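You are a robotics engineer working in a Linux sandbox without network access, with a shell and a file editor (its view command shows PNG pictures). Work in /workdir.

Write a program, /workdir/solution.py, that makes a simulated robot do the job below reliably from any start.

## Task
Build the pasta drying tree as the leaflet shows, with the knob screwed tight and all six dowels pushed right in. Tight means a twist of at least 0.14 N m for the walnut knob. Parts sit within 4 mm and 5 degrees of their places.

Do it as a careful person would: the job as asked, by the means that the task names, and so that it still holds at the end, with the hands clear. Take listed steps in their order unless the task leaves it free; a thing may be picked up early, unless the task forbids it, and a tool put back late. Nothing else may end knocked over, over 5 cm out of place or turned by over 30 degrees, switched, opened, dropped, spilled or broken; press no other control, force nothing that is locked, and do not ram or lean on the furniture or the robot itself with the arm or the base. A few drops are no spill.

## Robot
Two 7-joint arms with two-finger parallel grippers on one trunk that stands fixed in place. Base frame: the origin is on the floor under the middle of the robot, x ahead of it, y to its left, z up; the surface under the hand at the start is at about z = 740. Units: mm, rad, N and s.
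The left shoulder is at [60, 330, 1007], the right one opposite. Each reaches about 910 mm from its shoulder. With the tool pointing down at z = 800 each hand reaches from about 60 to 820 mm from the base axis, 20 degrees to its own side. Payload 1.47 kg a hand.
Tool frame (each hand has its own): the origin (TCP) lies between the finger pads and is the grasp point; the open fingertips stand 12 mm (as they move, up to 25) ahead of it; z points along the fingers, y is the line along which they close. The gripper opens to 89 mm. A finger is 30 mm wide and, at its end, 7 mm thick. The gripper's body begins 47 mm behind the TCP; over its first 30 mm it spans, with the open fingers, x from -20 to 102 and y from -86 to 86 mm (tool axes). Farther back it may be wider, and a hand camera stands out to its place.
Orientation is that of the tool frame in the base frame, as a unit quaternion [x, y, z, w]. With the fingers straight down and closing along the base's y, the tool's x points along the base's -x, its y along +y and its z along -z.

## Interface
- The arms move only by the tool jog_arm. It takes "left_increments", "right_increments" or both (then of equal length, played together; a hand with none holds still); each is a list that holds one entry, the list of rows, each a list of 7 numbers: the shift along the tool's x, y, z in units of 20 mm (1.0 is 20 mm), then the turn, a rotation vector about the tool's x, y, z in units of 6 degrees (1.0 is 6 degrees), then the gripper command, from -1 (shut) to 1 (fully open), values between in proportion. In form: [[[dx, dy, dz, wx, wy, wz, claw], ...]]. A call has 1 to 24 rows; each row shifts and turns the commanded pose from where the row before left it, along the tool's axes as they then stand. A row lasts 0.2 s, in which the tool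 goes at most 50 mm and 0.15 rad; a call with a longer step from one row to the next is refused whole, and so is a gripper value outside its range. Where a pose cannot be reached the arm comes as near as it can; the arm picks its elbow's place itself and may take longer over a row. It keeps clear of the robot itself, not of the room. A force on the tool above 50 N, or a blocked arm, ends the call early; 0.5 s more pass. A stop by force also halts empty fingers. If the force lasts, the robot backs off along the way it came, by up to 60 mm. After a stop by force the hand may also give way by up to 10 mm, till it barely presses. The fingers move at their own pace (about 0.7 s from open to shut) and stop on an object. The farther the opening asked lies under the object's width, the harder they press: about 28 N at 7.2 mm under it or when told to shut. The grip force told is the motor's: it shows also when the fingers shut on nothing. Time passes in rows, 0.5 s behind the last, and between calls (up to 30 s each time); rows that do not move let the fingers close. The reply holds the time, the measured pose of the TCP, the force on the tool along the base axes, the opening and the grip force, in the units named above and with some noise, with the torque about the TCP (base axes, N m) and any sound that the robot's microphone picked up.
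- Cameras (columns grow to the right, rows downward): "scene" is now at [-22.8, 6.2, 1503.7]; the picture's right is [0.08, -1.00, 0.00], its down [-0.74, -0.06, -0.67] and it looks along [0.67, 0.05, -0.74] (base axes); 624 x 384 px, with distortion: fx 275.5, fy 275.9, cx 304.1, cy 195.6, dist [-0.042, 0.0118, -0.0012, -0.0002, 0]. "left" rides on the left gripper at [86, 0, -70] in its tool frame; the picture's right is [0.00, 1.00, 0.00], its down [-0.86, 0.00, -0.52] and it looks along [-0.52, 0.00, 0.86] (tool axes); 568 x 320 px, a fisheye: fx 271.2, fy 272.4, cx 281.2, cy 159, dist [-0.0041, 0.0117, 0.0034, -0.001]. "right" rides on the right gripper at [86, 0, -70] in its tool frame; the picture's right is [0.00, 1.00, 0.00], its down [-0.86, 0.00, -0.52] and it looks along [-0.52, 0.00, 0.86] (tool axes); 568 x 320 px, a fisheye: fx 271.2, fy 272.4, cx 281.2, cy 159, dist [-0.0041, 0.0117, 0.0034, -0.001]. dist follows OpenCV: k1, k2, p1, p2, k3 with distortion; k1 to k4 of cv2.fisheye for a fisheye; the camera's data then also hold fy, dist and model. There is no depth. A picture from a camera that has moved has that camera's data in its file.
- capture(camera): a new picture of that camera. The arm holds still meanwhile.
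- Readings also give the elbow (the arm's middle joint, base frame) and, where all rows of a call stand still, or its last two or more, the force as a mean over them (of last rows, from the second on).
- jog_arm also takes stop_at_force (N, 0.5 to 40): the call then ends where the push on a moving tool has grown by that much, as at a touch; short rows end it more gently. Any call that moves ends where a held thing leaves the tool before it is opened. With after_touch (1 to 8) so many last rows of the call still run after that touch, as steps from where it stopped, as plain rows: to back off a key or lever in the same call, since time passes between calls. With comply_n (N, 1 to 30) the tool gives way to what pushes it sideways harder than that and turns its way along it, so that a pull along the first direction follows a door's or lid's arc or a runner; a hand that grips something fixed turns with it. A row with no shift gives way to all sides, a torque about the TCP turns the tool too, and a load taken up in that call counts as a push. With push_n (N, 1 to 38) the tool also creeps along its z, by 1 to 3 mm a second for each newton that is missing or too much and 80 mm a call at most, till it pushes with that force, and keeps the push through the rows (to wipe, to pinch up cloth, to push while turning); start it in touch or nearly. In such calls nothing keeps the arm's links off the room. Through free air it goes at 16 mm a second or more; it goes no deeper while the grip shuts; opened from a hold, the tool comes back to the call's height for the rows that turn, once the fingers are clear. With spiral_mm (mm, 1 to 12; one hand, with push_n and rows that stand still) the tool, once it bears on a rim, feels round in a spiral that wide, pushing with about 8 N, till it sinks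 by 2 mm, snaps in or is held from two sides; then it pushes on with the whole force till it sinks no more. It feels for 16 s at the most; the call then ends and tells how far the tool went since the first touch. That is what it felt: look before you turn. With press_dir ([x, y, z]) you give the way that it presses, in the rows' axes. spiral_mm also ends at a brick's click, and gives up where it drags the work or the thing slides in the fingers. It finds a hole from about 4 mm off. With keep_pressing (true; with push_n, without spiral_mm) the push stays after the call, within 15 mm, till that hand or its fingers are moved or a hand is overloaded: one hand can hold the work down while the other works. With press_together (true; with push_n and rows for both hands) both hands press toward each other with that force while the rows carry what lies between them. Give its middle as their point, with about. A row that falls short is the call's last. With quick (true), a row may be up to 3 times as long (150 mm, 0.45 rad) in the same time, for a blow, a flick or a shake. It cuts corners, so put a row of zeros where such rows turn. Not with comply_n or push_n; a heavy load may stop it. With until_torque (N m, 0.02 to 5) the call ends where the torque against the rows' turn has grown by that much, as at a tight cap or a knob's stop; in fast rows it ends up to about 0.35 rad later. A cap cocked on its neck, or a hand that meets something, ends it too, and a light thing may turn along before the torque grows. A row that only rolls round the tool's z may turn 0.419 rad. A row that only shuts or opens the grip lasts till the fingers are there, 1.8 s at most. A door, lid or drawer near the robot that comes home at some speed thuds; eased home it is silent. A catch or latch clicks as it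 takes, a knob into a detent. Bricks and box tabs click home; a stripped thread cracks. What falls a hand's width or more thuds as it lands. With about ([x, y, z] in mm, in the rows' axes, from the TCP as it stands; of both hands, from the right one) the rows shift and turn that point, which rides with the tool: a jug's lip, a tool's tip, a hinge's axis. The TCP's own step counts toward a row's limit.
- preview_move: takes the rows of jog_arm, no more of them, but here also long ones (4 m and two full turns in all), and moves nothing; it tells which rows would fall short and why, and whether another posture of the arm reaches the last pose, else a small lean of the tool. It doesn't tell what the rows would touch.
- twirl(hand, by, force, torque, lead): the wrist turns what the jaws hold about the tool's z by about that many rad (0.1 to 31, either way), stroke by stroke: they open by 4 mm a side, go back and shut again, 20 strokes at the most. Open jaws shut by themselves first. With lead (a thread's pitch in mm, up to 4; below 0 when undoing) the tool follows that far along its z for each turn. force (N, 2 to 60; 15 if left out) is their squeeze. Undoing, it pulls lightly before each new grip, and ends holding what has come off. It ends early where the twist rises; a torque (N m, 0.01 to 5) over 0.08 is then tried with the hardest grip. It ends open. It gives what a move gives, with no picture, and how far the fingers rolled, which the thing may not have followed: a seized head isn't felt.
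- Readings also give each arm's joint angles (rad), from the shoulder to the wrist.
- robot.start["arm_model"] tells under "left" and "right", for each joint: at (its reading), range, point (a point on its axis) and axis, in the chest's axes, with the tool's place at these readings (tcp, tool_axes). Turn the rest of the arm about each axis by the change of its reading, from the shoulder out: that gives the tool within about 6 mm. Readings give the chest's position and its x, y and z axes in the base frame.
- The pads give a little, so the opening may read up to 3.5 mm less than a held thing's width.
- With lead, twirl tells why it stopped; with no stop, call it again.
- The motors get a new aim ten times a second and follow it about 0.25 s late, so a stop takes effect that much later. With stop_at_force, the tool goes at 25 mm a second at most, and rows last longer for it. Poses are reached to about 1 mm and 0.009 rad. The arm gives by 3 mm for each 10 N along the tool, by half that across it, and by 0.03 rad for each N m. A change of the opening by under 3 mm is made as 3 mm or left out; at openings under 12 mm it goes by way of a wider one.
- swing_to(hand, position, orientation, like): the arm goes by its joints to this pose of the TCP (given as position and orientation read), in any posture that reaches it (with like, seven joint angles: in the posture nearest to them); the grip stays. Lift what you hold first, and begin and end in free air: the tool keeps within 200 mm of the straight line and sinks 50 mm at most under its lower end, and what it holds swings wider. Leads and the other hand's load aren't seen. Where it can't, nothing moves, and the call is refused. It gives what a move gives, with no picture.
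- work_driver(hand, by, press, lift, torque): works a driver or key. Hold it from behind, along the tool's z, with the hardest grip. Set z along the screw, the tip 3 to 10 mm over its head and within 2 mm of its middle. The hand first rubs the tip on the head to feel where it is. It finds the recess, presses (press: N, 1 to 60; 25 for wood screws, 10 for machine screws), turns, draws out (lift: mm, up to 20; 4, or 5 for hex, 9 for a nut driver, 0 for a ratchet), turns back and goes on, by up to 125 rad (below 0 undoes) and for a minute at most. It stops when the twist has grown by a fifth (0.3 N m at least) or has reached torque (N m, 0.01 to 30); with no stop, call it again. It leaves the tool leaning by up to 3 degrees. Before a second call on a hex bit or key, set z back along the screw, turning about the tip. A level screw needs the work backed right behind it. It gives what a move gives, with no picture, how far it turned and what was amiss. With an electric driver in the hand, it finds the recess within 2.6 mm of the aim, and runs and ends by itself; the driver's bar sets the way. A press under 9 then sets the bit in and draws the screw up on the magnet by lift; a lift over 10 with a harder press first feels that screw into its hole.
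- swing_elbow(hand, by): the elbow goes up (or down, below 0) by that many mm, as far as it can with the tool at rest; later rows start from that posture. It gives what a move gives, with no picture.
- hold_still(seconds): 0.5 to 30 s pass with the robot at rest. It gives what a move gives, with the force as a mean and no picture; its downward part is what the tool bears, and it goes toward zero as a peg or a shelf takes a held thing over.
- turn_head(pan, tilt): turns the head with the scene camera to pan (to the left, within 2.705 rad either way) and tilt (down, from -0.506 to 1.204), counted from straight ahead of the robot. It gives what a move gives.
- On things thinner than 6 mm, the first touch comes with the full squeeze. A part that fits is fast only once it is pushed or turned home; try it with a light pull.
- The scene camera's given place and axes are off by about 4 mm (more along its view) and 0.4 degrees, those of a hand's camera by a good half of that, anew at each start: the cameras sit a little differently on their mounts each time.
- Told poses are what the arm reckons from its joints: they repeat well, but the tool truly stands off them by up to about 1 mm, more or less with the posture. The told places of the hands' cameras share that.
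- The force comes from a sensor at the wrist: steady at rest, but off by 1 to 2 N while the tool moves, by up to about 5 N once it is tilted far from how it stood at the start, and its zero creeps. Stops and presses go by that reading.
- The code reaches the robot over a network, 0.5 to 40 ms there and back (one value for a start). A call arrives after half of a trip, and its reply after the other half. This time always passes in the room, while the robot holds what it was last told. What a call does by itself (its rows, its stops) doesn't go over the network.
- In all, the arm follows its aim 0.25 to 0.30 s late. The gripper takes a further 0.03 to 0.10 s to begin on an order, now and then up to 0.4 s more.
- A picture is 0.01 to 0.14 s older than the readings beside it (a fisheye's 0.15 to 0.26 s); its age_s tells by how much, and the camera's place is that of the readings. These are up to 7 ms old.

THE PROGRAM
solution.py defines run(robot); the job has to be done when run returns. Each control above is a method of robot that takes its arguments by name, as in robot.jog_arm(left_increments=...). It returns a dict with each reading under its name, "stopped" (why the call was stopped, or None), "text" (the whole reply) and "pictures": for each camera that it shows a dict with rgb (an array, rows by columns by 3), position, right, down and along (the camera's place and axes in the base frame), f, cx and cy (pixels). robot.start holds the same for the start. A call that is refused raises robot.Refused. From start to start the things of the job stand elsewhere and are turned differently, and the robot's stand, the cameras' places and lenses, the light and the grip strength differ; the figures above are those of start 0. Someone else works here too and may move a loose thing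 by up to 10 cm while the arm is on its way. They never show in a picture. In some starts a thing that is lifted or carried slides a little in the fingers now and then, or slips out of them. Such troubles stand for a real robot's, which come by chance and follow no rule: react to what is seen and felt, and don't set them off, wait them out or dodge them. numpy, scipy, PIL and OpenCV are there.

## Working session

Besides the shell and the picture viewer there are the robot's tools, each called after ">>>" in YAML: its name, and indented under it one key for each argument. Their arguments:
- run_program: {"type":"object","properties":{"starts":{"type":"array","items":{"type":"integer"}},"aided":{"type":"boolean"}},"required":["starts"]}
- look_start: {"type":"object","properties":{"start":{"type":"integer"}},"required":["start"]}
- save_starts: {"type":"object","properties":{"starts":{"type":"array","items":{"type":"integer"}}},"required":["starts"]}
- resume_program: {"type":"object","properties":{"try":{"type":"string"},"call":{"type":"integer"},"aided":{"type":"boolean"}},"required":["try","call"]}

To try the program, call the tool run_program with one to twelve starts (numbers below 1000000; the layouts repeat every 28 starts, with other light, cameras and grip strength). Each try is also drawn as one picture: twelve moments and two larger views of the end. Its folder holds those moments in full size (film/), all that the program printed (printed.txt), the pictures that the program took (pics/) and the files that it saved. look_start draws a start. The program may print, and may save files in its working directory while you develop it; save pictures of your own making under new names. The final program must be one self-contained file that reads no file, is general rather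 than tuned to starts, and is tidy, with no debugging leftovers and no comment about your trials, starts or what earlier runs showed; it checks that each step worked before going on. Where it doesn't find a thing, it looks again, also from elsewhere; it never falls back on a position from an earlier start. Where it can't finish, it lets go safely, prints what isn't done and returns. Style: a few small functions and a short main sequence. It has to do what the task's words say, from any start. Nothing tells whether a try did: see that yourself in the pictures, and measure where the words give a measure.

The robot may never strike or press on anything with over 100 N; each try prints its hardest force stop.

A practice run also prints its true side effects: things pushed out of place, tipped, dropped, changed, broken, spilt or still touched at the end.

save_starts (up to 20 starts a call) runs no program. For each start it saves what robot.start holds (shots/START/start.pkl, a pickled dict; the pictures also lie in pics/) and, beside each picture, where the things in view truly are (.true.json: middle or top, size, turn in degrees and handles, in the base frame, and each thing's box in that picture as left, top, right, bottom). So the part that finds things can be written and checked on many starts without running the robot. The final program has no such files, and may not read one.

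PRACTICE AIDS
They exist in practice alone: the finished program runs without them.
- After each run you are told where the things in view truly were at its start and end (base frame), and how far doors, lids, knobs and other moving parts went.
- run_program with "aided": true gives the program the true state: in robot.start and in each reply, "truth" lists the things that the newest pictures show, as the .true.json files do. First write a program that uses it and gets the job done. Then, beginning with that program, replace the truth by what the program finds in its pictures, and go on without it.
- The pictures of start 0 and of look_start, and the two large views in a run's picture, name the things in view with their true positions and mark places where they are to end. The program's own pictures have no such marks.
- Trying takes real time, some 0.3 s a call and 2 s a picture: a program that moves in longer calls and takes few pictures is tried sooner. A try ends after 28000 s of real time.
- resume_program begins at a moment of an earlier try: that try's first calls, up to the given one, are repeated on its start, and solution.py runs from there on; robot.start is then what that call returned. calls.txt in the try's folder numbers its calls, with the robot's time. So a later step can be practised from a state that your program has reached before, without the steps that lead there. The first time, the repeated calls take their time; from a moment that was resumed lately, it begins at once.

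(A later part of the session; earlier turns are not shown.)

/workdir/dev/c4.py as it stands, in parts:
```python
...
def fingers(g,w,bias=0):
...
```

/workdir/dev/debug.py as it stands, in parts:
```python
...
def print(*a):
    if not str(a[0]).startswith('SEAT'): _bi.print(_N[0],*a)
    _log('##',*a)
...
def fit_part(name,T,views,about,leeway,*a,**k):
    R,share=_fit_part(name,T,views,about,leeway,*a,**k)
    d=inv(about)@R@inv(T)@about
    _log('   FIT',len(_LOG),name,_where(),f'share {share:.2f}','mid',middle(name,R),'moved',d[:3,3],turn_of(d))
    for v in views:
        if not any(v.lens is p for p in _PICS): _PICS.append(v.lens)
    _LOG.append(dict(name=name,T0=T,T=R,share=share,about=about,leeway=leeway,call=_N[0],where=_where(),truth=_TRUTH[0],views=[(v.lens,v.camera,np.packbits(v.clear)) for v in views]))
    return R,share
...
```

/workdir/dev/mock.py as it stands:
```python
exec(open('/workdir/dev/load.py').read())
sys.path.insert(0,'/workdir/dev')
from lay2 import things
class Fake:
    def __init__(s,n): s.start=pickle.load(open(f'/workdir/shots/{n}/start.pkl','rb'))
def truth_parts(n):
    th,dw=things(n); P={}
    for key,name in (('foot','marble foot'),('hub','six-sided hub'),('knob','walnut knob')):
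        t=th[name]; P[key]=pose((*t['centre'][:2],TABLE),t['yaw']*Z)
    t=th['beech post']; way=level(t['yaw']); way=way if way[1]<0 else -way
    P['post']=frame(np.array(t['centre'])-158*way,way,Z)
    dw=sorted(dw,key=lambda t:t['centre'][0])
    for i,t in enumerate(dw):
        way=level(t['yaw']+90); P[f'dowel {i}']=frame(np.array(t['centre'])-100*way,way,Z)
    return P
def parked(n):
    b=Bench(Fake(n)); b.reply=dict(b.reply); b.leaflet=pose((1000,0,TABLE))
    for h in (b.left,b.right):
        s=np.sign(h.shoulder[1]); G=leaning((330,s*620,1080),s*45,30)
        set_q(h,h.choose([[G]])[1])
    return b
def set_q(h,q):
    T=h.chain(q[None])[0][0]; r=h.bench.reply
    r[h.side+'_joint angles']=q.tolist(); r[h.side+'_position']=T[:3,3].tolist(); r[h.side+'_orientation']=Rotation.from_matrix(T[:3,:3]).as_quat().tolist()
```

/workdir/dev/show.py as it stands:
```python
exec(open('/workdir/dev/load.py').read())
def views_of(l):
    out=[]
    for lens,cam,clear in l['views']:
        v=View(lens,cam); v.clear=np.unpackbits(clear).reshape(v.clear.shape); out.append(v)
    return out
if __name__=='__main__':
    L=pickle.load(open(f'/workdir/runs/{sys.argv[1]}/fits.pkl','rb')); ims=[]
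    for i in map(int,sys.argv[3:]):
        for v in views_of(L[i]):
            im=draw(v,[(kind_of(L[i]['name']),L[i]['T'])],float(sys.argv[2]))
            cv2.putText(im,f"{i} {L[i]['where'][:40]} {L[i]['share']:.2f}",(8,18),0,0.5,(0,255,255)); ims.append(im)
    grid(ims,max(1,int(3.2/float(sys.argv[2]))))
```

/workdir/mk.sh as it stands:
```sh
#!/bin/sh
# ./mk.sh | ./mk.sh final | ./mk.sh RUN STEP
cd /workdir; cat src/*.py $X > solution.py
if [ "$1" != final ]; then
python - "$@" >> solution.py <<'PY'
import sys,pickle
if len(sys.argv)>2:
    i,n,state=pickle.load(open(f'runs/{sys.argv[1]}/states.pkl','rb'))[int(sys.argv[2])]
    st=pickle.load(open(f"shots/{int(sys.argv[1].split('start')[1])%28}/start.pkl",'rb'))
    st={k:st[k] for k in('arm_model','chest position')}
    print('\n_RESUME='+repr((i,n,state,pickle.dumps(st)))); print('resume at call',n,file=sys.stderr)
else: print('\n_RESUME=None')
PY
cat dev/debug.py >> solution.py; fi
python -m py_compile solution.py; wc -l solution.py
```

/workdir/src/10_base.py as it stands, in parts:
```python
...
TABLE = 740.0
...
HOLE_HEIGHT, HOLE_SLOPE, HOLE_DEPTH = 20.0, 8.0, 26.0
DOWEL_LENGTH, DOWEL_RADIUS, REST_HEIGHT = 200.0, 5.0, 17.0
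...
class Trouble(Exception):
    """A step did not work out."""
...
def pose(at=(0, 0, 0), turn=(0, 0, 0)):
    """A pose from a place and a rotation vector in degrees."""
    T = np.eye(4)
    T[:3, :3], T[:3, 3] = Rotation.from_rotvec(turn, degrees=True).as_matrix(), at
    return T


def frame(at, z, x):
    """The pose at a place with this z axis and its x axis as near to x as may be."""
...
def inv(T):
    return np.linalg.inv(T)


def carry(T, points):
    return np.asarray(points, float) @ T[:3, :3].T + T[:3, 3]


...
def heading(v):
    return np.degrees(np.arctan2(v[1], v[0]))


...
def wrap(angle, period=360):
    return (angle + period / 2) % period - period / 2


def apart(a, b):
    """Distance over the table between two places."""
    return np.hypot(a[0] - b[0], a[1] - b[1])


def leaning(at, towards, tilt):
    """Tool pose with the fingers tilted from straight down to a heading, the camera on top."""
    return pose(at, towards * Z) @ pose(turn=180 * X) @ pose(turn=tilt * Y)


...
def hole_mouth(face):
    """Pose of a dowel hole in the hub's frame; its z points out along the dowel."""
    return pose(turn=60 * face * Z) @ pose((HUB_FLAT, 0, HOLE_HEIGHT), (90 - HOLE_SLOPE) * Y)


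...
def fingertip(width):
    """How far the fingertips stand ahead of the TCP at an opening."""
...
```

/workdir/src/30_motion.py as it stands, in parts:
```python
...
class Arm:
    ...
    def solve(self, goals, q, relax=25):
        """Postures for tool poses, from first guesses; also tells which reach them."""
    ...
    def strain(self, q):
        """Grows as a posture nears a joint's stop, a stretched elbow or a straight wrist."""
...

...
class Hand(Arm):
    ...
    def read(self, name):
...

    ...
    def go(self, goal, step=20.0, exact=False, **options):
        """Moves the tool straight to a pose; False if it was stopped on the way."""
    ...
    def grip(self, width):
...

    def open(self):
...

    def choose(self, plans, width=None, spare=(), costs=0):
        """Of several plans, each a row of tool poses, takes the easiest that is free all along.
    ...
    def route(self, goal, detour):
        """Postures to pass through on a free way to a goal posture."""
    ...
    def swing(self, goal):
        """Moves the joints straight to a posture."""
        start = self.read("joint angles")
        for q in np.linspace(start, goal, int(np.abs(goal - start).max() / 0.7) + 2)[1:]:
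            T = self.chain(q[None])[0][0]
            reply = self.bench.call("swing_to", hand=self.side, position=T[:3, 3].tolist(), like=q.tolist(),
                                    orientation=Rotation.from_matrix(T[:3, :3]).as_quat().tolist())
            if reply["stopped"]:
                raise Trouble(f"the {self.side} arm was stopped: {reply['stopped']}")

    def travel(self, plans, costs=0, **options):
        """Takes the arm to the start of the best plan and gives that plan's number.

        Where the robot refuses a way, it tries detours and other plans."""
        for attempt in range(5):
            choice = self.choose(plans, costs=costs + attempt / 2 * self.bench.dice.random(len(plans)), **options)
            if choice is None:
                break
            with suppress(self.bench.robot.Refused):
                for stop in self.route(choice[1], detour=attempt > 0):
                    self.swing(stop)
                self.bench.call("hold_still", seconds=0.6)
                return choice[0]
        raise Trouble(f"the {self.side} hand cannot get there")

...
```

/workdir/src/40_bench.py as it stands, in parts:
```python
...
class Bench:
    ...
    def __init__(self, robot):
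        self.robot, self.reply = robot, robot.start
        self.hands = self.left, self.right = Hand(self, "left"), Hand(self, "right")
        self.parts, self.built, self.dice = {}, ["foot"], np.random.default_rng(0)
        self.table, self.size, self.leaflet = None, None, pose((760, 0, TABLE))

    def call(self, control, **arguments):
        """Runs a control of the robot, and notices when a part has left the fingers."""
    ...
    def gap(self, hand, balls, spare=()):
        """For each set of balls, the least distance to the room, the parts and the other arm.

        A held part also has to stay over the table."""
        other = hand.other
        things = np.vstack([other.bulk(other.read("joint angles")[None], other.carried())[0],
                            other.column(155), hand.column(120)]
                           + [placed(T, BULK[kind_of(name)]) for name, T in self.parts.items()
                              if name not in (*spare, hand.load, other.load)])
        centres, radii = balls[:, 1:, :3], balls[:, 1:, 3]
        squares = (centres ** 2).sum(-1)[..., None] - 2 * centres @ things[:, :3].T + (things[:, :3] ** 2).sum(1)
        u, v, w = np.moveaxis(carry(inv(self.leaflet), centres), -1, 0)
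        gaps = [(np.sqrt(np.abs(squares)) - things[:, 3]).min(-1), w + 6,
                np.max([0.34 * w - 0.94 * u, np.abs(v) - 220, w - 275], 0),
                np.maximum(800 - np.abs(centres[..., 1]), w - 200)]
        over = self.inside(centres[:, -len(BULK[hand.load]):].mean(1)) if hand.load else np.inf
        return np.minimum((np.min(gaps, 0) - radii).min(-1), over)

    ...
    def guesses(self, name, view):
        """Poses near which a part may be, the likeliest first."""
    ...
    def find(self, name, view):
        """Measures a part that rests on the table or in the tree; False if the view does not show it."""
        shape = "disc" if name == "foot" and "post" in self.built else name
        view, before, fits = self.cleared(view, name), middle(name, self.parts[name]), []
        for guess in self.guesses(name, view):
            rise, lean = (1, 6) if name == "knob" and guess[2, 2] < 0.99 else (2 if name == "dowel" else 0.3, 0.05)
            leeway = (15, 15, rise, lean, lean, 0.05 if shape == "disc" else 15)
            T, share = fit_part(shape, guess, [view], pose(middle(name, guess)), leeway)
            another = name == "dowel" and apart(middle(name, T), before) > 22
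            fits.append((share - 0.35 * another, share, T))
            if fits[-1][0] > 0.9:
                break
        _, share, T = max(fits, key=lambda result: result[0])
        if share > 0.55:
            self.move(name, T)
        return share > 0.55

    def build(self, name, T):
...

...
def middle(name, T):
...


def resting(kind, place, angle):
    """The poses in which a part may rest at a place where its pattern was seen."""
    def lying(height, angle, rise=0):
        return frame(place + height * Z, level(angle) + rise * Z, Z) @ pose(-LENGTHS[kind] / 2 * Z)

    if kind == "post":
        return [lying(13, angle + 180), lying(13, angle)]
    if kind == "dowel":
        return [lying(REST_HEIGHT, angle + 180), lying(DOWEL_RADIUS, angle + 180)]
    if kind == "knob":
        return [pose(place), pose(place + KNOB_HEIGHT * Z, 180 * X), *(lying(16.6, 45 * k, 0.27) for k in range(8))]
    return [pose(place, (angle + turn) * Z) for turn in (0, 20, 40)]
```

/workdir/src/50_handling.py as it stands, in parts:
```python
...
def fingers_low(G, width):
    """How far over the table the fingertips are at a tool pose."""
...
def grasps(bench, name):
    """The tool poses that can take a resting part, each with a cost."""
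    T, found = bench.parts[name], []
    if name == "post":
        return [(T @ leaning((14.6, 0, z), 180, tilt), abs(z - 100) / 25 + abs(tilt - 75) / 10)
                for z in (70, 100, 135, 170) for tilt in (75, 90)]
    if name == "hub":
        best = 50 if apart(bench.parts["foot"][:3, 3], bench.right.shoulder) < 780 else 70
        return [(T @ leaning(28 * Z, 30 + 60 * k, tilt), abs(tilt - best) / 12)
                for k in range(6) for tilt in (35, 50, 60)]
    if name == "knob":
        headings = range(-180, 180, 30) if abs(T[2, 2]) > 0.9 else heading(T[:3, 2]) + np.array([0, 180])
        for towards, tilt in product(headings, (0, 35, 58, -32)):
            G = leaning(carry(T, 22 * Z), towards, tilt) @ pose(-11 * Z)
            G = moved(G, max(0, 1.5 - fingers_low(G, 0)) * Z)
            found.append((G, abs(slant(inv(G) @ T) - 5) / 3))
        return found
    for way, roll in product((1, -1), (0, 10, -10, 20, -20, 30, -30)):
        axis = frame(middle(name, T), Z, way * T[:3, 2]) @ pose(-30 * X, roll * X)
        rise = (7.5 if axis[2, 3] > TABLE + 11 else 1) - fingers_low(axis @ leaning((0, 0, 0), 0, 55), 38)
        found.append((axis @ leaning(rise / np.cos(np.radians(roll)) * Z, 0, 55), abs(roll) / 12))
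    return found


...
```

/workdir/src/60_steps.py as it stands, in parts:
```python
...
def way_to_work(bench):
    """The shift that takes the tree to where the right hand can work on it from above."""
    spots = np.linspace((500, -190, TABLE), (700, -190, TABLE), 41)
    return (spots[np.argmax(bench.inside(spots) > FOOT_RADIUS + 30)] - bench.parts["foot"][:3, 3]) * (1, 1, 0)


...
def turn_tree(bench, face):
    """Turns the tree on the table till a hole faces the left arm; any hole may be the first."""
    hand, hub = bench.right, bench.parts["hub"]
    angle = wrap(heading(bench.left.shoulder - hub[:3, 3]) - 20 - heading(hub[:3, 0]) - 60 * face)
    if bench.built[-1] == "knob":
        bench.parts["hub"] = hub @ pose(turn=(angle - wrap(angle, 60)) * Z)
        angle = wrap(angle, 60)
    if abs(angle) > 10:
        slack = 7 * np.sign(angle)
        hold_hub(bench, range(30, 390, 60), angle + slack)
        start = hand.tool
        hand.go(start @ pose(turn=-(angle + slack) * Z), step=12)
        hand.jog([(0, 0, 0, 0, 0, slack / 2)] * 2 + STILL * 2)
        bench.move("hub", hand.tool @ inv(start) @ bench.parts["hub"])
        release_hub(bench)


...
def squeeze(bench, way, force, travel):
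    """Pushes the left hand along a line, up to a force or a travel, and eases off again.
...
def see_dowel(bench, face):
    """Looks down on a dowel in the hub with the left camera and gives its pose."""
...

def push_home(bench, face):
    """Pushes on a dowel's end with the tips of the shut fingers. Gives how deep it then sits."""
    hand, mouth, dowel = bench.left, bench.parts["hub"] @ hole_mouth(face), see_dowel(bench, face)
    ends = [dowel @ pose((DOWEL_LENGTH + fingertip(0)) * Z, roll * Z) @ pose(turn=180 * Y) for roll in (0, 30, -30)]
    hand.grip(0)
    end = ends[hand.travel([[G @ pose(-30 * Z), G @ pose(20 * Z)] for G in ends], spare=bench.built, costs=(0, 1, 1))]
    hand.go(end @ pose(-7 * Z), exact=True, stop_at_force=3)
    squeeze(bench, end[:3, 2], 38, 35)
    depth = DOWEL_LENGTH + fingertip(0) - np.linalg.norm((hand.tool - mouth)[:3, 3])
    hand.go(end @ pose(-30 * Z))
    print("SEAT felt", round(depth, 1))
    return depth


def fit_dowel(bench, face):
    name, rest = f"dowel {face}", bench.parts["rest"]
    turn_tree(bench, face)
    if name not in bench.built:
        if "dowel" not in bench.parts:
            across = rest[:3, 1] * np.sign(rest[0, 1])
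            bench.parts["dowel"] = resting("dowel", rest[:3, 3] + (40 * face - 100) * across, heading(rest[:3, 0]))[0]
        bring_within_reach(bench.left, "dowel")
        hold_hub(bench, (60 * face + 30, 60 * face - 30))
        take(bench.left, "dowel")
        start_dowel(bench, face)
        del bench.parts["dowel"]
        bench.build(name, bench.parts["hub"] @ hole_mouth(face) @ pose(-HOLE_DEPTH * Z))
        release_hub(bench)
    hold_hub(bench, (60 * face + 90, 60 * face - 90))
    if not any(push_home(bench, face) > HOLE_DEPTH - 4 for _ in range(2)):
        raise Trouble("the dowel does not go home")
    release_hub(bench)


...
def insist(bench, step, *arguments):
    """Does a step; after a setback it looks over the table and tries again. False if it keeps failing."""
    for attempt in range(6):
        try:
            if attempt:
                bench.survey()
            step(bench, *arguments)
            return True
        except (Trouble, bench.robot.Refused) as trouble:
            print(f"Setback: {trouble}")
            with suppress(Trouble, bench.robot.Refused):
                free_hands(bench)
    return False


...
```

```bash
cd /workdir; cat dev/debug.py; cat dev/ed.py; cat dev/lg; cat dev/lt; cat dev/t19.py; cat dev/t20.py; ls runs | tail -20; df -h /workdir | tail -1
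```

```text
# ======================================================== development wrapper
import pickle as _pk, sys as _sys, traceback as _tb, builtins as _bi
np.set_printoptions(precision=1,suppress=True,linewidth=200)
_LOG=[]; _OUT=open('log.txt','w'); _N=[0]; _TRUTH=[None]; _PICS=[]; _PT=[0]
def _log(*a): _bi.print(_N[0],*a,file=_OUT); _OUT.flush()
_T0=__import__('time').process_time
def print(*a):
    if not str(a[0]).startswith('SEAT'): _bi.print(_N[0],*a)
    _log('##',*a)
def _where():
    f=_sys._getframe(2); names=[]
    while f and len(names)<5:
        n=f.f_code.co_name
        if not n.startswith(('_','<')) and n not in('call','jog','fit_part','fitted','run','insist'): names.append(n)
        if n=='run': break
        f=f.f_back
    return '<'.join(names)
_SW=[]; _BENCH=[]; _HELD={}; _DROPS=[]
class _Robot:
    def __init__(s,r): s.r=r; s.start=r.start; s.Refused=r.Refused
    def __getattr__(s,name):
        def f(**k):
            if _BENCH and name in('jog_arm','swing_to'):
                for h in _BENCH[0].hands:
                    _HELD[h.side]=_HELD.get(h.side,0)+1 if h.load else 0
                    plan=[d for d in _DROPS if d[0]==h.load]
                    if plan and _HELD[h.side]==1 and plan[0][1]==0: _DROPS.remove(plan[0]); _HELD[h.side]=1000
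                    elif plan and _HELD[h.side]==plan[0][1]:
                        _DROPS.remove(plan[0])
                        for claw in (2*(h.width+8)/89-1,-1):
                            _N[0]+=1; r=s.r.jog_arm(**{h.side+'_increments':[[[0,0,0,0,0,0,min(1,claw)]]*4]})
                        _log('## INJECTED DROP',h.load,_where(),h.tool[:3,3]); _bi.print(_N[0],'INJECTED DROP',h.load,h.tool[:3,3].round())
                        return r
            _N[0]+=1; w0=__import__('time').time()
            try: r=getattr(s.r,name)(**k)
            except s.r.Refused as e:
                _log(name,_where(),'REFUSED',e,{a:np.round(b,3).tolist() for a,b in k.items() if a in('like','position')},[np.round(h.read('joint angles'),3).tolist() for h in _BENCH[0].hands]); raise
            if name=='swing_to': _SW.append((_N[0],k,[h.read('joint angles') for h in _BENCH[0].hands],r[k['hand']+'_joint angles'],r['clock']-_BENCH[0].reply['clock'],r['stopped']))
            if name=='capture':
                for p in r['pictures'].values(): p['call']=_N[0]
                _TRUTH[0]=r.get('truth'); _PT[0]+=__import__('time').time()-w0
                if r.get('truth'): _log('   truth',k['camera'],'; '.join(f"{t['name'].split()[-1]} {t['centre']} {t['yaw']:.0f}/{t['tilt']}" for t in r['truth'] if 'leaflet' not in t['name']).replace('.0',''))
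                return r
            side=k.get('hand') or ('left' if 'left_increments' in k else 'right' if 'right_increments' in k else f.__globals__.get('_SIDE','right'))
            f.__globals__['_SIDE']=side
            opt={a:(np.round(b,2).tolist() if a=='press_dir' else b) for a,b in k.items() if 'increments' not in a and a not in('hand','position','orientation','like','seconds')}
            std=('clock','left_','right_','chest ','head pan')
            extra=' | '.join(l for l in r['text'].split('\n') if l.strip() and not l.startswith(std) and 'joints allow a turn' not in l)
            _log(f"t{r['clock']:.0f}/{__import__('time').time()-w0:.1f}",name,side[0],_where(),opt or '',np.array(r[side+'_position']),'F',np.array(r[side+'_wrist_force']),'M',r[side+'_moment'],'w',r[side+'_gripper_width'],('STOP '+str(r['stopped'])) if r['stopped'] else '',extra[:400])
            return r
        return f
_fit_part=fit_part
def fit_part(name,T,views,about,leeway,*a,**k):
    R,share=_fit_part(name,T,views,about,leeway,*a,**k)
    d=inv(about)@R@inv(T)@about
    _log('   FIT',len(_LOG),name,_where(),f'share {share:.2f}','mid',middle(name,R),'moved',d[:3,3],turn_of(d))
    for v in views:
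        if not any(v.lens is p for p in _PICS): _PICS.append(v.lens)
    _LOG.append(dict(name=name,T0=T,T=R,share=share,about=about,leeway=leeway,call=_N[0],where=_where(),truth=_TRUTH[0],views=[(v.lens,v.camera,np.packbits(v.clear)) for v in views]))
    return R,share
_insist=insist; _STEP=[0]; _STATES={}
def _state(bench):
    d={k:v for k,v in vars(bench).items() if k not in('robot','reply','left','right','hands')}
    return _pk.dumps((d,[{k:v for k,v in vars(h).items() if k!='bench'} for h in(bench.left,bench.right)]))
def insist(bench,step,*a,**k):
    i=_STEP[0]; _STEP[0]+=1; _BENCH[:]=[bench]
    if i==1 and '_DROP_PLAN' in globals(): _DROPS.extend(_DROP_PLAN(bench))
    if _RESUME:
        if i<_RESUME[0]: return True
        if i==_RESUME[0]:
            d,hs=_pk.loads(_RESUME[2]); vars(bench).update(d)
            for h,v in zip((bench.left,bench.right),hs): vars(h).update(v)
    _STATES[i]=(i,_N[0],_state(bench)); _pk.dump(_STATES,open('states.pkl','wb'))
    _log('== STEP',i,step.__name__,'cpu%.0f pic%.0f'%(_T0(),_PT[0]),*[x for x in a if isinstance(x,(str,int))])
    return _insist(bench,step,*a,**k)
_run=run
def run(robot):
    if _RESUME:
        _N[0]=_RESUME[1]; robot.start={**_pk.loads(_RESUME[3]),**robot.start}
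    try: _run(_Robot(robot))
    except Exception: print(_tb.format_exc()[-500:])
    finally: _pk.dump(_LOG,open('fits.pkl','wb')); _pk.dump(_SW,open('swings.pkl','wb'))
def sub(f,a,b):
    f='/workdir/src/'+[x for x in __import__('os').listdir('/workdir/src') if x.startswith(f)][0]
    s=open(f).read(); assert s.count(a)==1,(f,a,s.count(a)); open(f,'w').write(s.replace(a,b))
#!/bin/sh
# dev/lg RUN [from] [to]
awk -v a=${2:-0} -v b=${3:-99999} '($1+0>=a && $1+0<=b) || $1 !~ /^[0-9]+$/' /workdir/runs/$1/log.txt | grep -v "swing_to.* w [0-9.]* *$" | grep -v "hold_still . \(grip\|travel\)" | grep -v "${SKIP:-   truth}" | cut -c1-${W:-250}
#!/bin/sh
# dev/lt RUN from to : log with short truth lines (only things above z 770 or moved kinds)
SKIP=${SKIP:-zzzz} W=600 /workdir/dev/lg "$@" | sed -e 's/dowel \[[0-9]*, [-0-9]*, 757\] [^;]*; //g' -e 's/; rest .*//' -e 's/; board .*//' | grep -v "File\|\^\^\|jog_arm . go_both" | cut -c1-${C:-210}
# offline: whole-job planning for each layout with the mock (true poses)
exec(open('/workdir/dev/mock.py').read())
def sim(n):
    b=parked(n); P=truth_parts(n); out=[]
    view=View(b.robot.start['pictures']['scene'])
    b.table,b.size=pose((700,0,TABLE)),np.array([330,700])
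    b.parts={k:v for k,v in P.items() if 'dowel' not in k}
    d=[middle('dowel',v) for k,v in P.items() if 'dowel' in k]
    b.parts['rest']=frame((*np.mean(d,0)[:2],TABLE),Z,P['dowel 0'][:3,2])
    h=b.right
    for name in ('post','hub','knob'):
        w=approaches(b,name); c=h.choose(**w)
        if c is None: out.append(name+':NOPICK'); G=w['plans'][0][1]
        else: G=w['plans'][c[0]][1]; out.append(f"{name}:{c[0]}")
        h.load=name; h.grasp=inv(G)@b.parts[name]; b.reply['right_gripper_width']={'post':30,'hub':80,'knob':33}[name]
        if name=='knob':
            set_q(h,h.choose([[leaning((560,-470,800),0,0)]])[1])
            way=np.array([505,-190,TABLE])-b.parts['foot'][:3,3]
            for hand in ([b.right] if apart(b.parts['foot'][:3,3],b.left.shoulder)>870 else [])+[b.left]:
                post=b.parts['post']; way=np.array([505,-190,TABLE])-b.parts['foot'][:3,3]
                if np.linalg.norm(way)<25: continue
                ld=h.load
                if hand is b.right: way=unit(way)*100; h.load=None
                ends=[(post@G,moved(post,way)@pose(turn=turn*Z)@G) for turn in (0,20,-20,40,-40) for G in (leaning(70*Z,t,72) for t in range(30,390,60))]
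                ok=[hand.choose([[a@pose(-90*Z),a,e,e@pose(-90*Z)]],spare=b.built,width=89) is not None for a,e in ends]
                out.append(f'slide {hand.side[0]} {sum(ok)}'); b.move('post',moved(post,way)); h.load=ld
            set_q(b.left,b.left.choose([[leaning((330,620,1080),45,30)]])[1])
        below,height,depth,viewpoint=SEATS[name]
        tool=lambda seat,up:b.parts[below]@pose(up*Z)@seat@inv(h.grasp)
        seats=[pose(height*Z,turn*Z) for turn in range(0,360,30 if name=='knob' else 60)]*2; ok=0
        for i,seat in enumerate(seats):
            T=tool(seat,0); aside=np.multiply(viewpoint,(1,1 if i<len(seats)/2 else -1,1))
            ok+=h.choose([[moved(T,carry(frame((0,0,0),Z,T[:3,0]+T[:3,2]),aside)),tool(seat,depth+20),T]],spare=b.built) is not None
        out.append(f'seat {ok}')
        b.build(name,b.parts[below]@seats[0]); h.load=None; b.reply['right_gripper_width']=89
    return out
for n in (map(int,sys.argv[1:]) if sys.argv[1:] else range(28)): print(n,*sim(n),flush=True)
# offline: first-guess fits of find(), with other priors; share and error against the truth
exec(open('/workdir/dev/show.py').read().split("if __name__")[0])
import collections
KEY={'foot':'foot','disc':'foot','post':'post','hub':'hub','knob':'knob','dowel':'dowel'}
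def cases(pref):
    for r in sorted(glob.glob(f'/workdir/runs/{pref}*/fits.pkl')):
        L=pickle.load(open(r,'rb')); by=collections.defaultdict(list)
        for i,l in enumerate(L):
            if l['where'].startswith('find') and l['truth']: by[(l['call'],l['name'])].append((i,l))
        for (call,name),ls in by.items():
            ts=[np.array(t['centre']) for t in ls[0][1]['truth'] if KEY[name] in t['name'] and 'rest' not in t['name']]
            if not ts: continue
            err=lambda T:min(np.linalg.norm((middle(name,T)-t)[:2]) for t in ts)
            i,l=min(ls,key=lambda x:err(x[1]['T0'])+(1e-3*x[0])+50*(x[1]['T0'][2,2]<0.9 and name=='knob'))
            if err(l['T0'])<12: yield r.split('/')[-2],i,l,err
if __name__=='__main__':
    res=collections.defaultdict(list)
    for run,i,l,err in cases('027'):
        if l['name']=='dowel' and i%3: continue
        vs=views_of(l); key=(l['name'],l['where'].split('<')[1])
        if key==('hub','hold_hub') and i%4: continue
        row=[]
        for rise,ch in ((0.3,None),(1,None),(2,None),(1,'any')):
            lw=list(l['leeway']); lw[2]=max(lw[2],rise)
            T,s=fit_part(l['name'],l['T0'],vs,l['about'],lw,ch); row.append((s,err(T)))
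        res[key].append(row)
        if min(r[0] for r in row[:2])<0.6: print(run,i,key,np.round(row,2).tolist())
    for k,v in sorted(res.items()):
        v=np.array(v); print(k,len(v),'share p0/p10',[np.percentile(v[:,j,0],[0,10]).round(2).tolist() for j in range(4)],'err mean/max',[(v[:,j,1].mean().round(2).item(),v[:,j,1].max().round(1).item()) for j in range(4)])
025_start10
025_start17
025_start2
025_start20
025_start7
026_start2
027_start140
027_start141
027_start147
027_start150
027_start153
027_start154
027_start157
027_start160
027_start161
027_start162
027_start163
027_start167
028_start163
029_start163
/dev/vda        252G  4.6G   77G   6% /
```

View /workdir/start0/pics/000_scene.png

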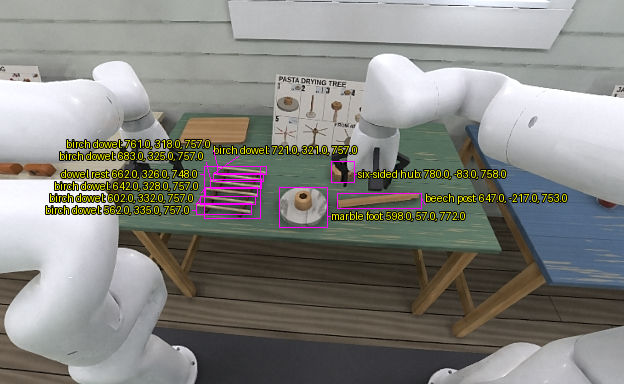

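```bash
cd /workdir; grep -n "SEAT \(seen\|felt\|started\)" runs/027_start140/log.txt | cut -c1-150; grep -h "SEAT \(seen\|felt\)" runs/027_start1[456]*/log.txt | awk '{if($4=="seen")printf "%s/",$5; else printf "%s ",$5}' | fold -w 180; echo; cat dev/mock.py
```

```text
399:184 ## SEAT started 5.5
495:212 ## SEAT seen 26.4 [-1.3  2.1 -0. ] 0.9
530:233 ## SEAT felt 26.3
695:281 ## SEAT started 5.7
787:307 ## SEAT seen 9.0 [-2.2  3.7 -0.1] 0.87
829:331 ## SEAT felt 24.7
990:379 ## SEAT started 6.4
1086:407 ## SEAT seen 25.0 [-1.   1.1 -0. ] 0.85
1120:427 ## SEAT felt 25.9
1386:522 ## SEAT started 6.4
1486:552 ## SEAT seen 14.0 [-1.1  3.9 -0. ] 0.71
1529:577 ## SEAT felt 26.7
1700:633 ## SEAT started 6.8
1793:660 ## SEAT seen 7.3 [-2.   3.6 -0.1] 0.96
1835:684 ## SEAT felt 22.3
2087:766 ## SEAT started 6.5
2180:793 ## SEAT seen 25.0 [-1.8  1.3 -0. ] 0.86
2214:813 ## SEAT felt 26.2
26.4/26.3 9.0/24.7 25.0/25.9 14.0/26.7 7.3/22.3 25.0/26.2 26.2/25.0 26.0/25.1 26.4/24.6 26.2/25.4 26.0/25.6 26.6/25.8 26.3/24.0 22.5/24.2 26.5/24.2 26.6/23.9 26.9/25.0 26.6/24.8 26
.6/23.7 26.3/24.0 26.5/24.1 26.5/23.2 28.0/24.5 26.3/24.0 25.7/24.6 26.9/25.0 26.3/25.1 25.8/25.0 25.7/23.8 26.7/24.2 26.4/25.5 26.3/23.8 23.6/23.7 26.1/24.3 8.6/24.3 27.6/24.1 25.
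7/23.1 26.6/23.8 25.9/23.7 26.2/23.7 26.3/23.4 27.2/25.3 27.3/25.2 27.3/25.3 26.8/25.2 26.1/25.4 26.4/24.4 25.9/24.8 26.6/24.0 26.1/23.6 11.3/24.6 26.2/24.6 8.4/21.6 24.8/21.6 26.3
/23.5 26.2/25.0 26.2/25.2 26.8/24.5 26.1/25.2 26.3/24.6 
exec(open('/workdir/dev/load.py').read())
sys.path.insert(0,'/workdir/dev')
from lay2 import things
class Fake:
    def __init__(s,n): s.start=pickle.load(open(f'/workdir/shots/{n}/start.pkl','rb'))
def truth_parts(n):
    th,dw=things(n); P={}
    for key,name in (('foot','marble foot'),('hub','six-sided hub'),('knob','walnut knob')):
        t=th[name]; P[key]=pose((*t['centre'][:2],TABLE),t['yaw']*Z)
    t=th['beech post']; way=level(t['yaw']); way=way if way[1]<0 else -way
    P['post']=frame(np.array(t['centre'])-158*way,way,Z)
    dw=sorted(dw,key=lambda t:t['centre'][0])
    for i,t in enumerate(dw):
        way=level(t['yaw']+90); P[f'dowel {i}']=frame(np.array(t['centre'])-100*way,way,Z)
    return P
def parked(n):
    b=Bench(Fake(n)); b.reply=dict(b.reply); b.leaflet=pose((1000,0,TABLE))
    for h in (b.left,b.right):
        s=np.sign(h.shoulder[1]); G=leaning((330,s*620,1080),s*45,30)
        set_q(h,h.choose([[G]])[1])
    return b
def set_q(h,q):
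    T=h.chain(q[None])[0][0]; r=h.bench.reply
    r[h.side+'_joint angles']=q.tolist(); r[h.side+'_position']=T[:3,3].tolist(); r[h.side+'_orientation']=Rotation.from_matrix(T[:3,:3]).as_quat().tolist()
```

```bash
cd /workdir; sed -n '1793,1836p' runs/027_start140/log.txt | grep "SEAT" | cut -c1-150; echo; sed -n '787,830p' runs/027_start140/log.txt | grep "SEAT" | cut -c1-150; echo;  sed -n '1700,1740p' runs/027_start140/log.txt | grep "SEAT" | cut -c1-150; grep -n "SEAT felt 21.6" runs/027_start163/log.txt
```

```text
660 ## SEAT seen 7.3 [-2.   3.6 -0.1] 0.96
667 ## SEAT 0.0 0.0 [0. 0. 0.] [0. 0. 0.] 79.9
668 ## SEAT 3.1 0.2 [ 0.1  0.1 -0.2] [-2.   2.9 -0.1] 79.9
669 ## SEAT 6.5 0.9 [-0.1 -0.  -0.1] [-1.5  1.9 -0.1] 79.9
670 ## SEAT 7.9 4.5 [0.2 0.1 0.2] [-1.2  1.  -0.2] 79.9
671 ## SEAT 9.3 9.7 [0.6 0.3 0.3] [-0.1 -0.3 -0.1] 79.9
672 ## SEAT 10.1 14.8 [0.4 0.2 0.3] [-0.4 -0.9  0. ] 79.9
673 ## SEAT 11.2 22.6 [ 0.2 -0.   1. ] [ 0.5 -1.2  0.1] 79.9
674 ## SEAT 13.4 24.9 [0.4 0.1 1. ] [-1.2 -0.2  0.1] 79.9
675 ## SEAT 17.4 25.2 [0.4 0.1 1. ] [-1.2  1.4  0. ] 79.9
676 ## SEAT 19.1 26.7 [0.5 0.2 1.1] [-1.7  1.5 -0.2] 79.9
677 ## SEAT 21.0 30.5 [0.6 0.2 1. ] [-0.3  0.4  0.1] 79.9
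678 ## SEAT 22.8 33.2 [0.8 0.4 0.8] [-1.1  0.2  0. ] 79.9
679 ## SEAT 23.9 36.4 [1.  0.5 0.3] [-0.3 -0.3  0.1] 79.9
679 ## SEAT 23.9 36.4 [1.  0.5 0.3] [-0.3 -0.3  0.1] 79.9
680 ## SEAT 21.4 21.2 [ 1.6  1.1 -0.8] [0.5 2.7 0.1] 79.9
681 ## SEAT 19.9 4.4 [ 1.4  0.9 -0.7] [0.3 3.7 0.3] 79.9
682 ## SEAT 20.2 0.2 [ 0.1  0.1 -0.2] [-0.4  2.6  0.3] 79.9
684 ## SEAT felt 22.3

307 ## SEAT seen 9.0 [-2.2  3.7 -0.1] 0.87
314 ## SEAT 0.0 0.0 [0. 0. 0.] [0. 0. 0.] 79.9
315 ## SEAT 3.2 -0.1 [-0. -0.  0.] [-1.3  2.4  0. ] 79.9
316 ## SEAT 5.6 2.7 [-0.1 -0.  -0.2] [-1.3  1.1  0. ] 79.9
317 ## SEAT 6.9 7.2 [0.2 0.1 0. ] [-0.4  0.2  0. ] 79.9
318 ## SEAT 8.2 12.5 [0.1 0.1 0.2] [-0.5 -1.   0. ] 79.9
319 ## SEAT 8.9 19.7 [0.3 0.1 0.6] [-0.2 -1.3  0. ] 79.9
320 ## SEAT 9.9 24.2 [0.3 0.1 0.8] [ 0.1 -0.6  0. ] 79.9
321 ## SEAT 13.3 24.6 [0.3 0.1 0.9] [-1.8  1.5  0.1] 79.9
322 ## SEAT 16.2 24.3 [ 0.1 -0.   0.9] [-1.6  2.5  0.1] 79.9
323 ## SEAT 19.7 26.2 [ 0.2 -0.   1. ] [-1.3  2.2  0.1] 79.9
324 ## SEAT 23.2 26.1 [0.5 0.2 0.7] [-1.5  1.1  0. ] 79.9
325 ## SEAT 24.9 30.1 [0.5 0.2 1.2] [-0.3 -0.1  0. ] 79.9
326 ## SEAT 25.5 36.0 [0.6 0.3 1.3] [-0.5 -0.6  0.3] 79.9
326 ## SEAT 25.5 36.0 [0.6 0.3 1.3] [-0.5 -0.6  0.3] 79.9
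327 ## SEAT 23.1 20.3 [ 1.   0.6 -0.4] [0.4 2.1 0.1] 79.9
328 ## SEAT 21.8 5.2 [ 1.6  1.  -0.5] [0.5 3.5 0.2] 79.9
329 ## SEAT 21.7 0.0 [0. 0. 0.] [0.  2.5 0.3] 79.9
331 ## SEAT felt 24.7

633 ## SEAT started 6.8
633 ## SEAT 0.0 0.0 [0. 0. 0.] [0. 0. 0.] 79.9
634 ## SEAT 1.3 5.2 [-0.5 -0.2 -0.1] [ 0.2 -0.3  0. ] 79.9
635 ## SEAT 1.8 11.3 [-0.4 -0.2 -0.1] [-0.5 -0.8  0. ] 79.9
636 ## SEAT 2.4 17.0 [ 0.  -0.   0.1] [ 0.2 -0.8  0.1] 79.9
637 ## SEAT 5.9 17.2 [ 0.1  0.1 -0.2] [-1.1  0.7 -0.1] 79.9
638 ## SEAT 9.5 16.7 [ 0.5  0.3 -0.2] [-1.5  2.1  0. ] 79.9
639 ## SEAT 12.6 17.6 [ 0.3  0.2 -0.2] [-1.4  2.6  0.1] 79.9
640 ## SEAT 16.2 17.5 [ 0.4  0.3 -0.2] [-1.5  2.8 -0.1] 79.9
641 ## SEAT 20.1 17.4 [ 0.3  0.2 -0.1] [-1.6  3.  -0.1] 79.9
642 ## SEAT 23.2 17.1 [ 0.7  0.4 -0.3] [-1.8  3.6  0.1] 79.9
642 ## SEAT 23.2 17.1 [ 0.7  0.4 -0.3] [-1.8  3.6  0.1] 79.9
643 ## SEAT 21.9 1.3 [ 1.9  1.1 -0.5] [-1.4  4.6  0.3] 79.9
2310:768 ## SEAT felt 21.6
2354:794 ## SEAT felt 21.6
```

```bash
cd /workdir; cp -r src /tmp/src_027; python - <<'EOF'
import sys; sys.path.insert(0,'dev'); from ed import sub
# 1 find
sub('40','''        for guess in self.guesses(name, view):
            rise, lean = (1, 6) if name == "knob" and guess[2, 2] < 0.99 else (2 if name == "dowel" else 0.3, 0.05)
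            leeway = (15, 15, rise, lean, lean, 0.05 if shape == "disc" else 15)
            T, share = fit_part(shape, guess, [view], pose(middle(name, guess)), leeway)
            another = name == "dowel" and apart(middle(name, T), before) > 22
            fits.append((share - 0.35 * another, share, T))
            if fits[-1][0] > 0.9:
                break
''','''        for guess, channel in ((guess, channel) for guess in self.guesses(name, view) for channel in (None, "any")):
            askew = 0.03 < abs(guess[2, 2]) < 0.99
            lean = 5 if askew else 0.05
            leeway = (15, 15, 2 if name == "dowel" else 1, lean, lean, 0.05 if shape == "disc" else 15)
            T, share = fit_part(shape, guess, [view], pose(middle(name, guess)), leeway, channel)
            if not askew:
                T[2, 3] = guess[2, 3]
            another = name == "dowel" and apart(middle(name, T), before) > 22
            fits.append((share - 0.35 * another - 0.1 * (askew or channel == "any"), share, T))
            if fits[-1][0] > 0.85:
                break
''')
sub('40','''        return [lying(REST_HEIGHT, angle + 180), lying(DOWEL_RADIUS, angle + 180)]
''','''        return [lying(height, angle + 180, rise)
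                for height, rise in ((REST_HEIGHT, 0), (DOWEL_RADIUS, 0), (15, 0.1), (15, -0.1), (27, 0))]
''')
sub('50','''        rise = (7.5 if axis[2, 3] > TABLE + 11 else 1) - fingers_low(axis @ leaning((0, 0, 0), 0, 55), 38)
''','''        height = np.interp(carry(T, (100 - 30 * way) * Z)[2] - TABLE, (10.5, REST_HEIGHT, 27), (1, 7.5, 23))
        rise = height - fingers_low(axis @ leaning((0, 0, 0), 0, 55), 38)
''')
# 2 swing
sub('30','''        """Moves the joints straight to a posture."""
        start = self.read("joint angles")
        for q in np.linspace(start, goal, int(np.abs(goal - start).max() / 0.7) + 2)[1:]:
''','''        """Moves the joints straight to a posture; False if the arm strays from that way."""
        start, step = self.read("joint angles"), 0.3 if self.load else 0.45
        for q in np.linspace(start, goal, int(np.abs(goal - start).max() / step) + 2)[1:]:
''')
sub('30','''                raise Trouble(f"the {self.side} arm was stopped: {reply['stopped']}")
''','''                raise Trouble(f"the {self.side} arm was stopped: {reply['stopped']}")
            if np.abs(self.read("joint angles") - q).max() > 0.3:
                return False
        return True
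''')
sub('30','''        Where the robot refuses a way, it tries detours and other plans."""
        for attempt in range(5):
            choice = self.choose(plans, costs=costs + attempt / 2 * self.bench.dice.random(len(plans)), **options)
            if choice is None:
                break
            with suppress(self.bench.robot.Refused):
                for stop in self.route(choice[1], detour=attempt > 0):
                    self.swing(stop)
                self.bench.call("hold_still", seconds=0.6)
                return choice[0]
''','''        After a setback, or where the robot refuses a way, it tries other plans and detours."""
        for attempt in range(5):
            whims = (attempt + self.bench.setbacks) / 2 * self.bench.dice.random(len(plans))
            choice = self.choose(plans, costs=costs + whims, **options)
            if choice is None:
                break
            with suppress(self.bench.robot.Refused):
                if all(self.swing(stop) for stop in self.route(choice[1], detour=attempt > 0)):
                    self.bench.call("hold_still", seconds=0.6)
                    return choice[0]
''')
sub('40','''self.parts, self.built, self.dice = {}, ["foot"], np.random.default_rng(0)
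''','''self.parts, self.built, self.setbacks, self.dice = {}, ["foot"], 0, np.random.default_rng(0)
''')
sub('60','''    for attempt in range(6):
        try:
            if attempt:
''','''    for bench.setbacks in range(6):
        try:
            if bench.setbacks:
''')
# 3
sub('40','''.mean(1)) if hand.load else np.inf''','''.mean(1)) / 4 if hand.load else np.inf''')
sub('60','''np.linspace((500, -190, TABLE), (700, -190, TABLE), 41)''','''np.linspace((560, -190, TABLE), (700, -190, TABLE), 29)''')
sub('60','''    angle = wrap(heading(bench.left.shoulder - hub[:3, 3]) - 20 - heading(hub[:3, 0]) - 60 * face)
''','''    angle = wrap(95 - heading(hub[:3, 0]) - 60 * face)
''')
# 5
sub('60','''def push_home(bench, face):
    """Pushes on a dowel's end with the tips of the shut fingers. Gives how deep it then sits."""
    hand, mouth, dowel = bench.left, bench.parts["hub"] @ hole_mouth(face), see_dowel(bench, face)
    ends = [dowel @ pose((DOWEL_LENGTH + fingertip(0)) * Z, roll * Z) @ pose(turn=180 * Y) for roll in (0, 30, -30)]
    hand.grip(0)
    end = ends[hand.travel([[G @ pose(-30 * Z), G @ pose(20 * Z)] for G in ends], spare=bench.built, costs=(0, 1, 1))]
    hand.go(end @ pose(-7 * Z), exact=True, stop_at_force=3)
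    squeeze(bench, end[:3, 2], 38, 35)
    depth = DOWEL_LENGTH + fingertip(0) - np.linalg.norm((hand.tool - mouth)[:3, 3])
    hand.go(end @ pose(-30 * Z))
    print("SEAT felt", round(depth, 1))
    return depth
''','''def push_home(bench, face):
    """Pushes on a dowel's end with the tips of the shut fingers, till it is seen to be right in."""
    hand, mouth = bench.left, bench.parts["hub"] @ hole_mouth(face)
    for attempt in range(4):
        dowel = see_dowel(bench, face)
        ends = [dowel @ pose((DOWEL_LENGTH + fingertip(0)) * Z, roll * Z) @ pose(turn=180 * Y) for roll in (0, 30, -30)]
        hand.grip(0)
        end = ends[hand.travel([[G @ pose(-30 * Z), G @ pose(20 * Z)] for G in ends], spare=bench.built, costs=(0, 1, 1))]
        hand.go(end @ pose(-7 * Z), exact=True, stop_at_force=3)
        squeeze(bench, end[:3, 2], 38 + 2 * attempt, 35)
        print("SEAT felt", round(DOWEL_LENGTH + fingertip(0) - np.linalg.norm((hand.tool - mouth)[:3, 3]), 1))
        hand.go(end @ pose(-30 * Z))
        if -(inv(mouth) @ dowel)[2, 3] > HOLE_DEPTH - 2 - attempt / 2:
            return
    raise Trouble("the dowel does not go home")
''')
sub('60','''    if not any(push_home(bench, face) > HOLE_DEPTH - 4 for _ in range(2)):
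        raise Trouble("the dowel does not go home")
''','''    push_home(bench, face)
''')
EOF
cat dev/load.py; ./mk.sh
cat > dev/t22.py <<'EOF'
# offline: dowel-stage planning for several work spots and hole headings
exec(open('/workdir/dev/mock.py').read())
def sim(n,x,y,hd):
    b=parked(n); b.table,b.size=pose((700,0,TABLE)),np.array([330,700])
    foot=pose((x,y,TABLE),hd*Z)
    b.parts={'foot':foot}; b.build('post',foot@pose(24*Z)); b.build('hub',foot@pose(294*Z)); b.build('knob',foot@pose(330*Z))
    hub=b.parts['hub']; out=[]
    for k in range(1,6): b.build(f'dowel {k}',hub@hole_mouth(k)@pose(-26*Z))
    R,L=b.right,b.left
    def best(h,plans,**k):
        c=h.choose(plans,**k)
        if c is None: return None,'--'
        q=c[1]; return c,'%.1f'%h.strain(q[None])[0]
    def hold(hs,turn=0):
        gs=[leaning(42*Z,t,0) for t in hs]
        c,s=best(R,[[hub@G@pose(-50*Z),hub@G,hub@pose(turn=turn*Z)@G] for G in gs],spare=b.built,width=89)
        if c: set_q(R,R.solve((hub@gs[c[0]])[None],c[1][None],relax=0)[0][0])
        return s
    out+=['turn',hold(range(30,390,60),-67),'hold',hold((30,-30))]
    mouth=hub@hole_mouth(0)
    D=frame((600,300,757),X,Z); b.parts['dowel']=D
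    G=grasps(b,'dowel')[0][0]; L.load='dowel'; L.grasp=inv(G)@D
    if L.grasp[2,2]>0: L.grasp=L.grasp@pose(200*Z,180*X)
    b.reply['left_gripper_width']=10
    tool=lambda roll,o:mouth@pose(o*Z,roll*Z)@inv(L.grasp)
    rolls=[r for r in range(0,360,10) if abs(tool(r,0)[2,1])<0.3 and tool(r,0)[2,2]<-0.4]
    out+=['start',*[best(L,[[tool(r,o) for o in (50,8,-26)]],spare=b.built)[1] for r in rolls]]
    L.load=None; del b.parts['dowel']; b.build('dowel 0',mouth@pose(-26*Z)); b.reply['left_gripper_width']=89
    out+=['hold',hold((90,-90))]
    out+=['see',*[best(L,[[mouth@pose((-up,0,o),180*Y)@pose(turn=-35*Y)]])[1] for up in (90,110) for o in (150,170)]]
    b.reply['left_gripper_width']=0
    ends=[b.parts['dowel 0']@pose(223*Z,r*Z)@pose(turn=180*Y) for r in (0,30,-30)]
    out+=['push',*[best(L,[[G@pose(-30*Z),G@pose(20*Z)]],spare=b.built)[1] for G in ends]]
    return out
for x,y in ((505,-190),(560,-190),(600,-190),(620,-165)):
    for hd in (115,105,95,85,75): print(x,y,hd,*sim(0,x,y,hd),flush=True)
EOF
python dev/t22.py
```

```text
import glob,sys,pickle,json
for f in sorted(glob.glob('/workdir/src/*.py')): exec(compile(open(f).read(),f,'exec'))
np.set_printoptions(precision=2,suppress=True,linewidth=170)
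def draw(view,items,scale=2):
    im=cv2.resize(view.lens['rgb'][...,::-1],None,fx=scale,fy=scale,interpolation=cv2.INTER_CUBIC)
    m=cv2.resize(view.clear,None,fx=scale,fy=scale,interpolation=cv2.INTER_NEAREST)==0
    im[m]=(im[m]*0.7+np.array([70,0,0])).clip(0,255)
    for name,T in items:
        ed=outline(name,carry(inv(T),view.camera[:3,3])) if isinstance(name,str) else name
        for (p,a,b),ch in ed:
            f,n,iv,g=view.edges(carry(T,p),a@T[:3,:3].T,b@T[:3,:3].T,ch,2)
            at=view.project(carry(T,p)); ok=g&(np.linalg.norm(f-at,axis=1)<1)
            for (u,v),o,i in zip(at,ok,iv):
                if abs(u)<3000 and abs(v)<3000:
                    cv2.circle(im,(int(((u+.5)*scale-.5)*16),int(((v+.5)*scale-.5)*16)),14,(0,255,0) if o else (0,0,255) if i else (255,128,0),-1,cv2.LINE_AA,4)
    return im
def grid(ims,cols,out='/workdir/dev/a.png'):
    h=max(i.shape[0] for i in ims);w=max(i.shape[1] for i in ims)
    W=np.zeros((h*((len(ims)+cols-1)//cols),w*cols,3),np.uint8)
    for k,i in enumerate(ims): W[k//cols*h:k//cols*h+i.shape[0],k%cols*w:k%cols*w+i.shape[1]]=i
    cv2.imwrite(out,W)
1385 solution.py
505 -190 115 turn 0.0 hold 0.1 start 0.2 0.2 0.2 hold 0.0 see 0.1 0.1 0.1 0.1 push 1.2 1.2 1.1
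505 -190 105 turn 0.0 hold 0.1 start 0.2 0.2 0.2 hold 0.0 see 0.2 0.2 0.2 0.2 push 0.5 0.4 0.4
505 -190 95 turn 0.0 hold 0.1 start 0.3 0.2 0.2 hold 0.0 see 0.2 0.2 0.2 0.2 push 0.4 0.3 0.4
505 -190 85 turn 0.0 hold 0.1 start 0.3 0.3 0.2 hold 0.0 see 0.2 0.2 0.2 0.2 push 0.3 0.2 0.3
505 -190 75 turn 0.1 hold 0.1 start 0.3 0.3 0.2 hold 0.1 see 0.2 0.2 0.2 0.2 push 0.4 0.3 1.0
560 -190 115 turn 0.0 hold 0.1 start 0.2 0.2 0.2 hold 0.0 see 0.2 0.2 0.2 0.2 push 0.6 0.6 0.5
560 -190 105 turn 0.0 hold 0.1 start 0.2 0.2 0.2 hold 0.0 see 0.2 0.2 0.2 0.2 push 0.4 0.3 0.4
560 -190 95 turn 0.0 hold 0.1 start 0.3 0.3 0.2 hold 0.0 see 0.2 0.2 0.2 0.2 push 0.3 0.3 0.4
560 -190 85 turn 0.0 hold 0.1 start 0.3 0.3 0.2 hold 0.0 see 0.2 0.2 0.2 0.2 push 0.4 0.3 1.0
560 -190 75 turn 0.1 hold 0.1 start 0.3 0.3 0.7 hold 0.1 see 0.8 0.9 1.2 1.3 push 0.3 0.3 0.6
600 -190 115 turn 0.0 hold 0.1 start 0.2 0.2 0.2 hold 0.0 see 0.2 0.2 0.2 0.2 push 0.5 0.4 0.5
600 -190 105 turn 0.0 hold 0.1 start 0.2 0.2 0.2 hold 0.0 see 0.2 0.2 0.2 0.2 push 0.4 0.3 0.7
600 -190 95 turn 0.0 hold 0.1 start 0.3 0.2 0.2 hold 0.0 see 0.2 0.2 0.2 0.2 push 0.3 0.3 0.3
600 -190 85 turn 0.0 hold 0.1 start 0.3 0.3 0.2 hold 0.0 see 0.2 0.2 0.4 0.4 push 0.4 0.3 0.9
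600 -190 75 turn 0.1 hold 0.1 start 0.3 1.1 -- hold 0.1 see -- -- -- -- push 0.5 0.5 0.6
620 -165 115 turn 0.5 hold 0.6 start 0.2 0.2 0.2 hold 0.5 see 0.2 0.2 0.2 0.2 push 0.4 0.4 0.6
620 -165 105 turn 0.5 hold 0.6 start 0.2 0.2 0.2 hold 0.5 see 0.2 0.2 0.2 0.2 push 0.4 0.3 0.5
620 -165 95 turn 0.5 hold 0.6 start 0.3 0.3 0.2 hold 0.5 see 0.2 0.2 0.2 0.2 push 0.3 0.3 0.4
620 -165 85 turn 0.5 hold 0.6 start 0.3 0.3 0.3 hold 0.5 see 0.5 0.5 0.8 0.8 push 0.4 0.3 0.8
620 -165 75 turn 0.5 hold 0.5 start 0.6 2.3 -- hold 0.5 see -- -- -- -- push 1.1 1.1 1.2
```

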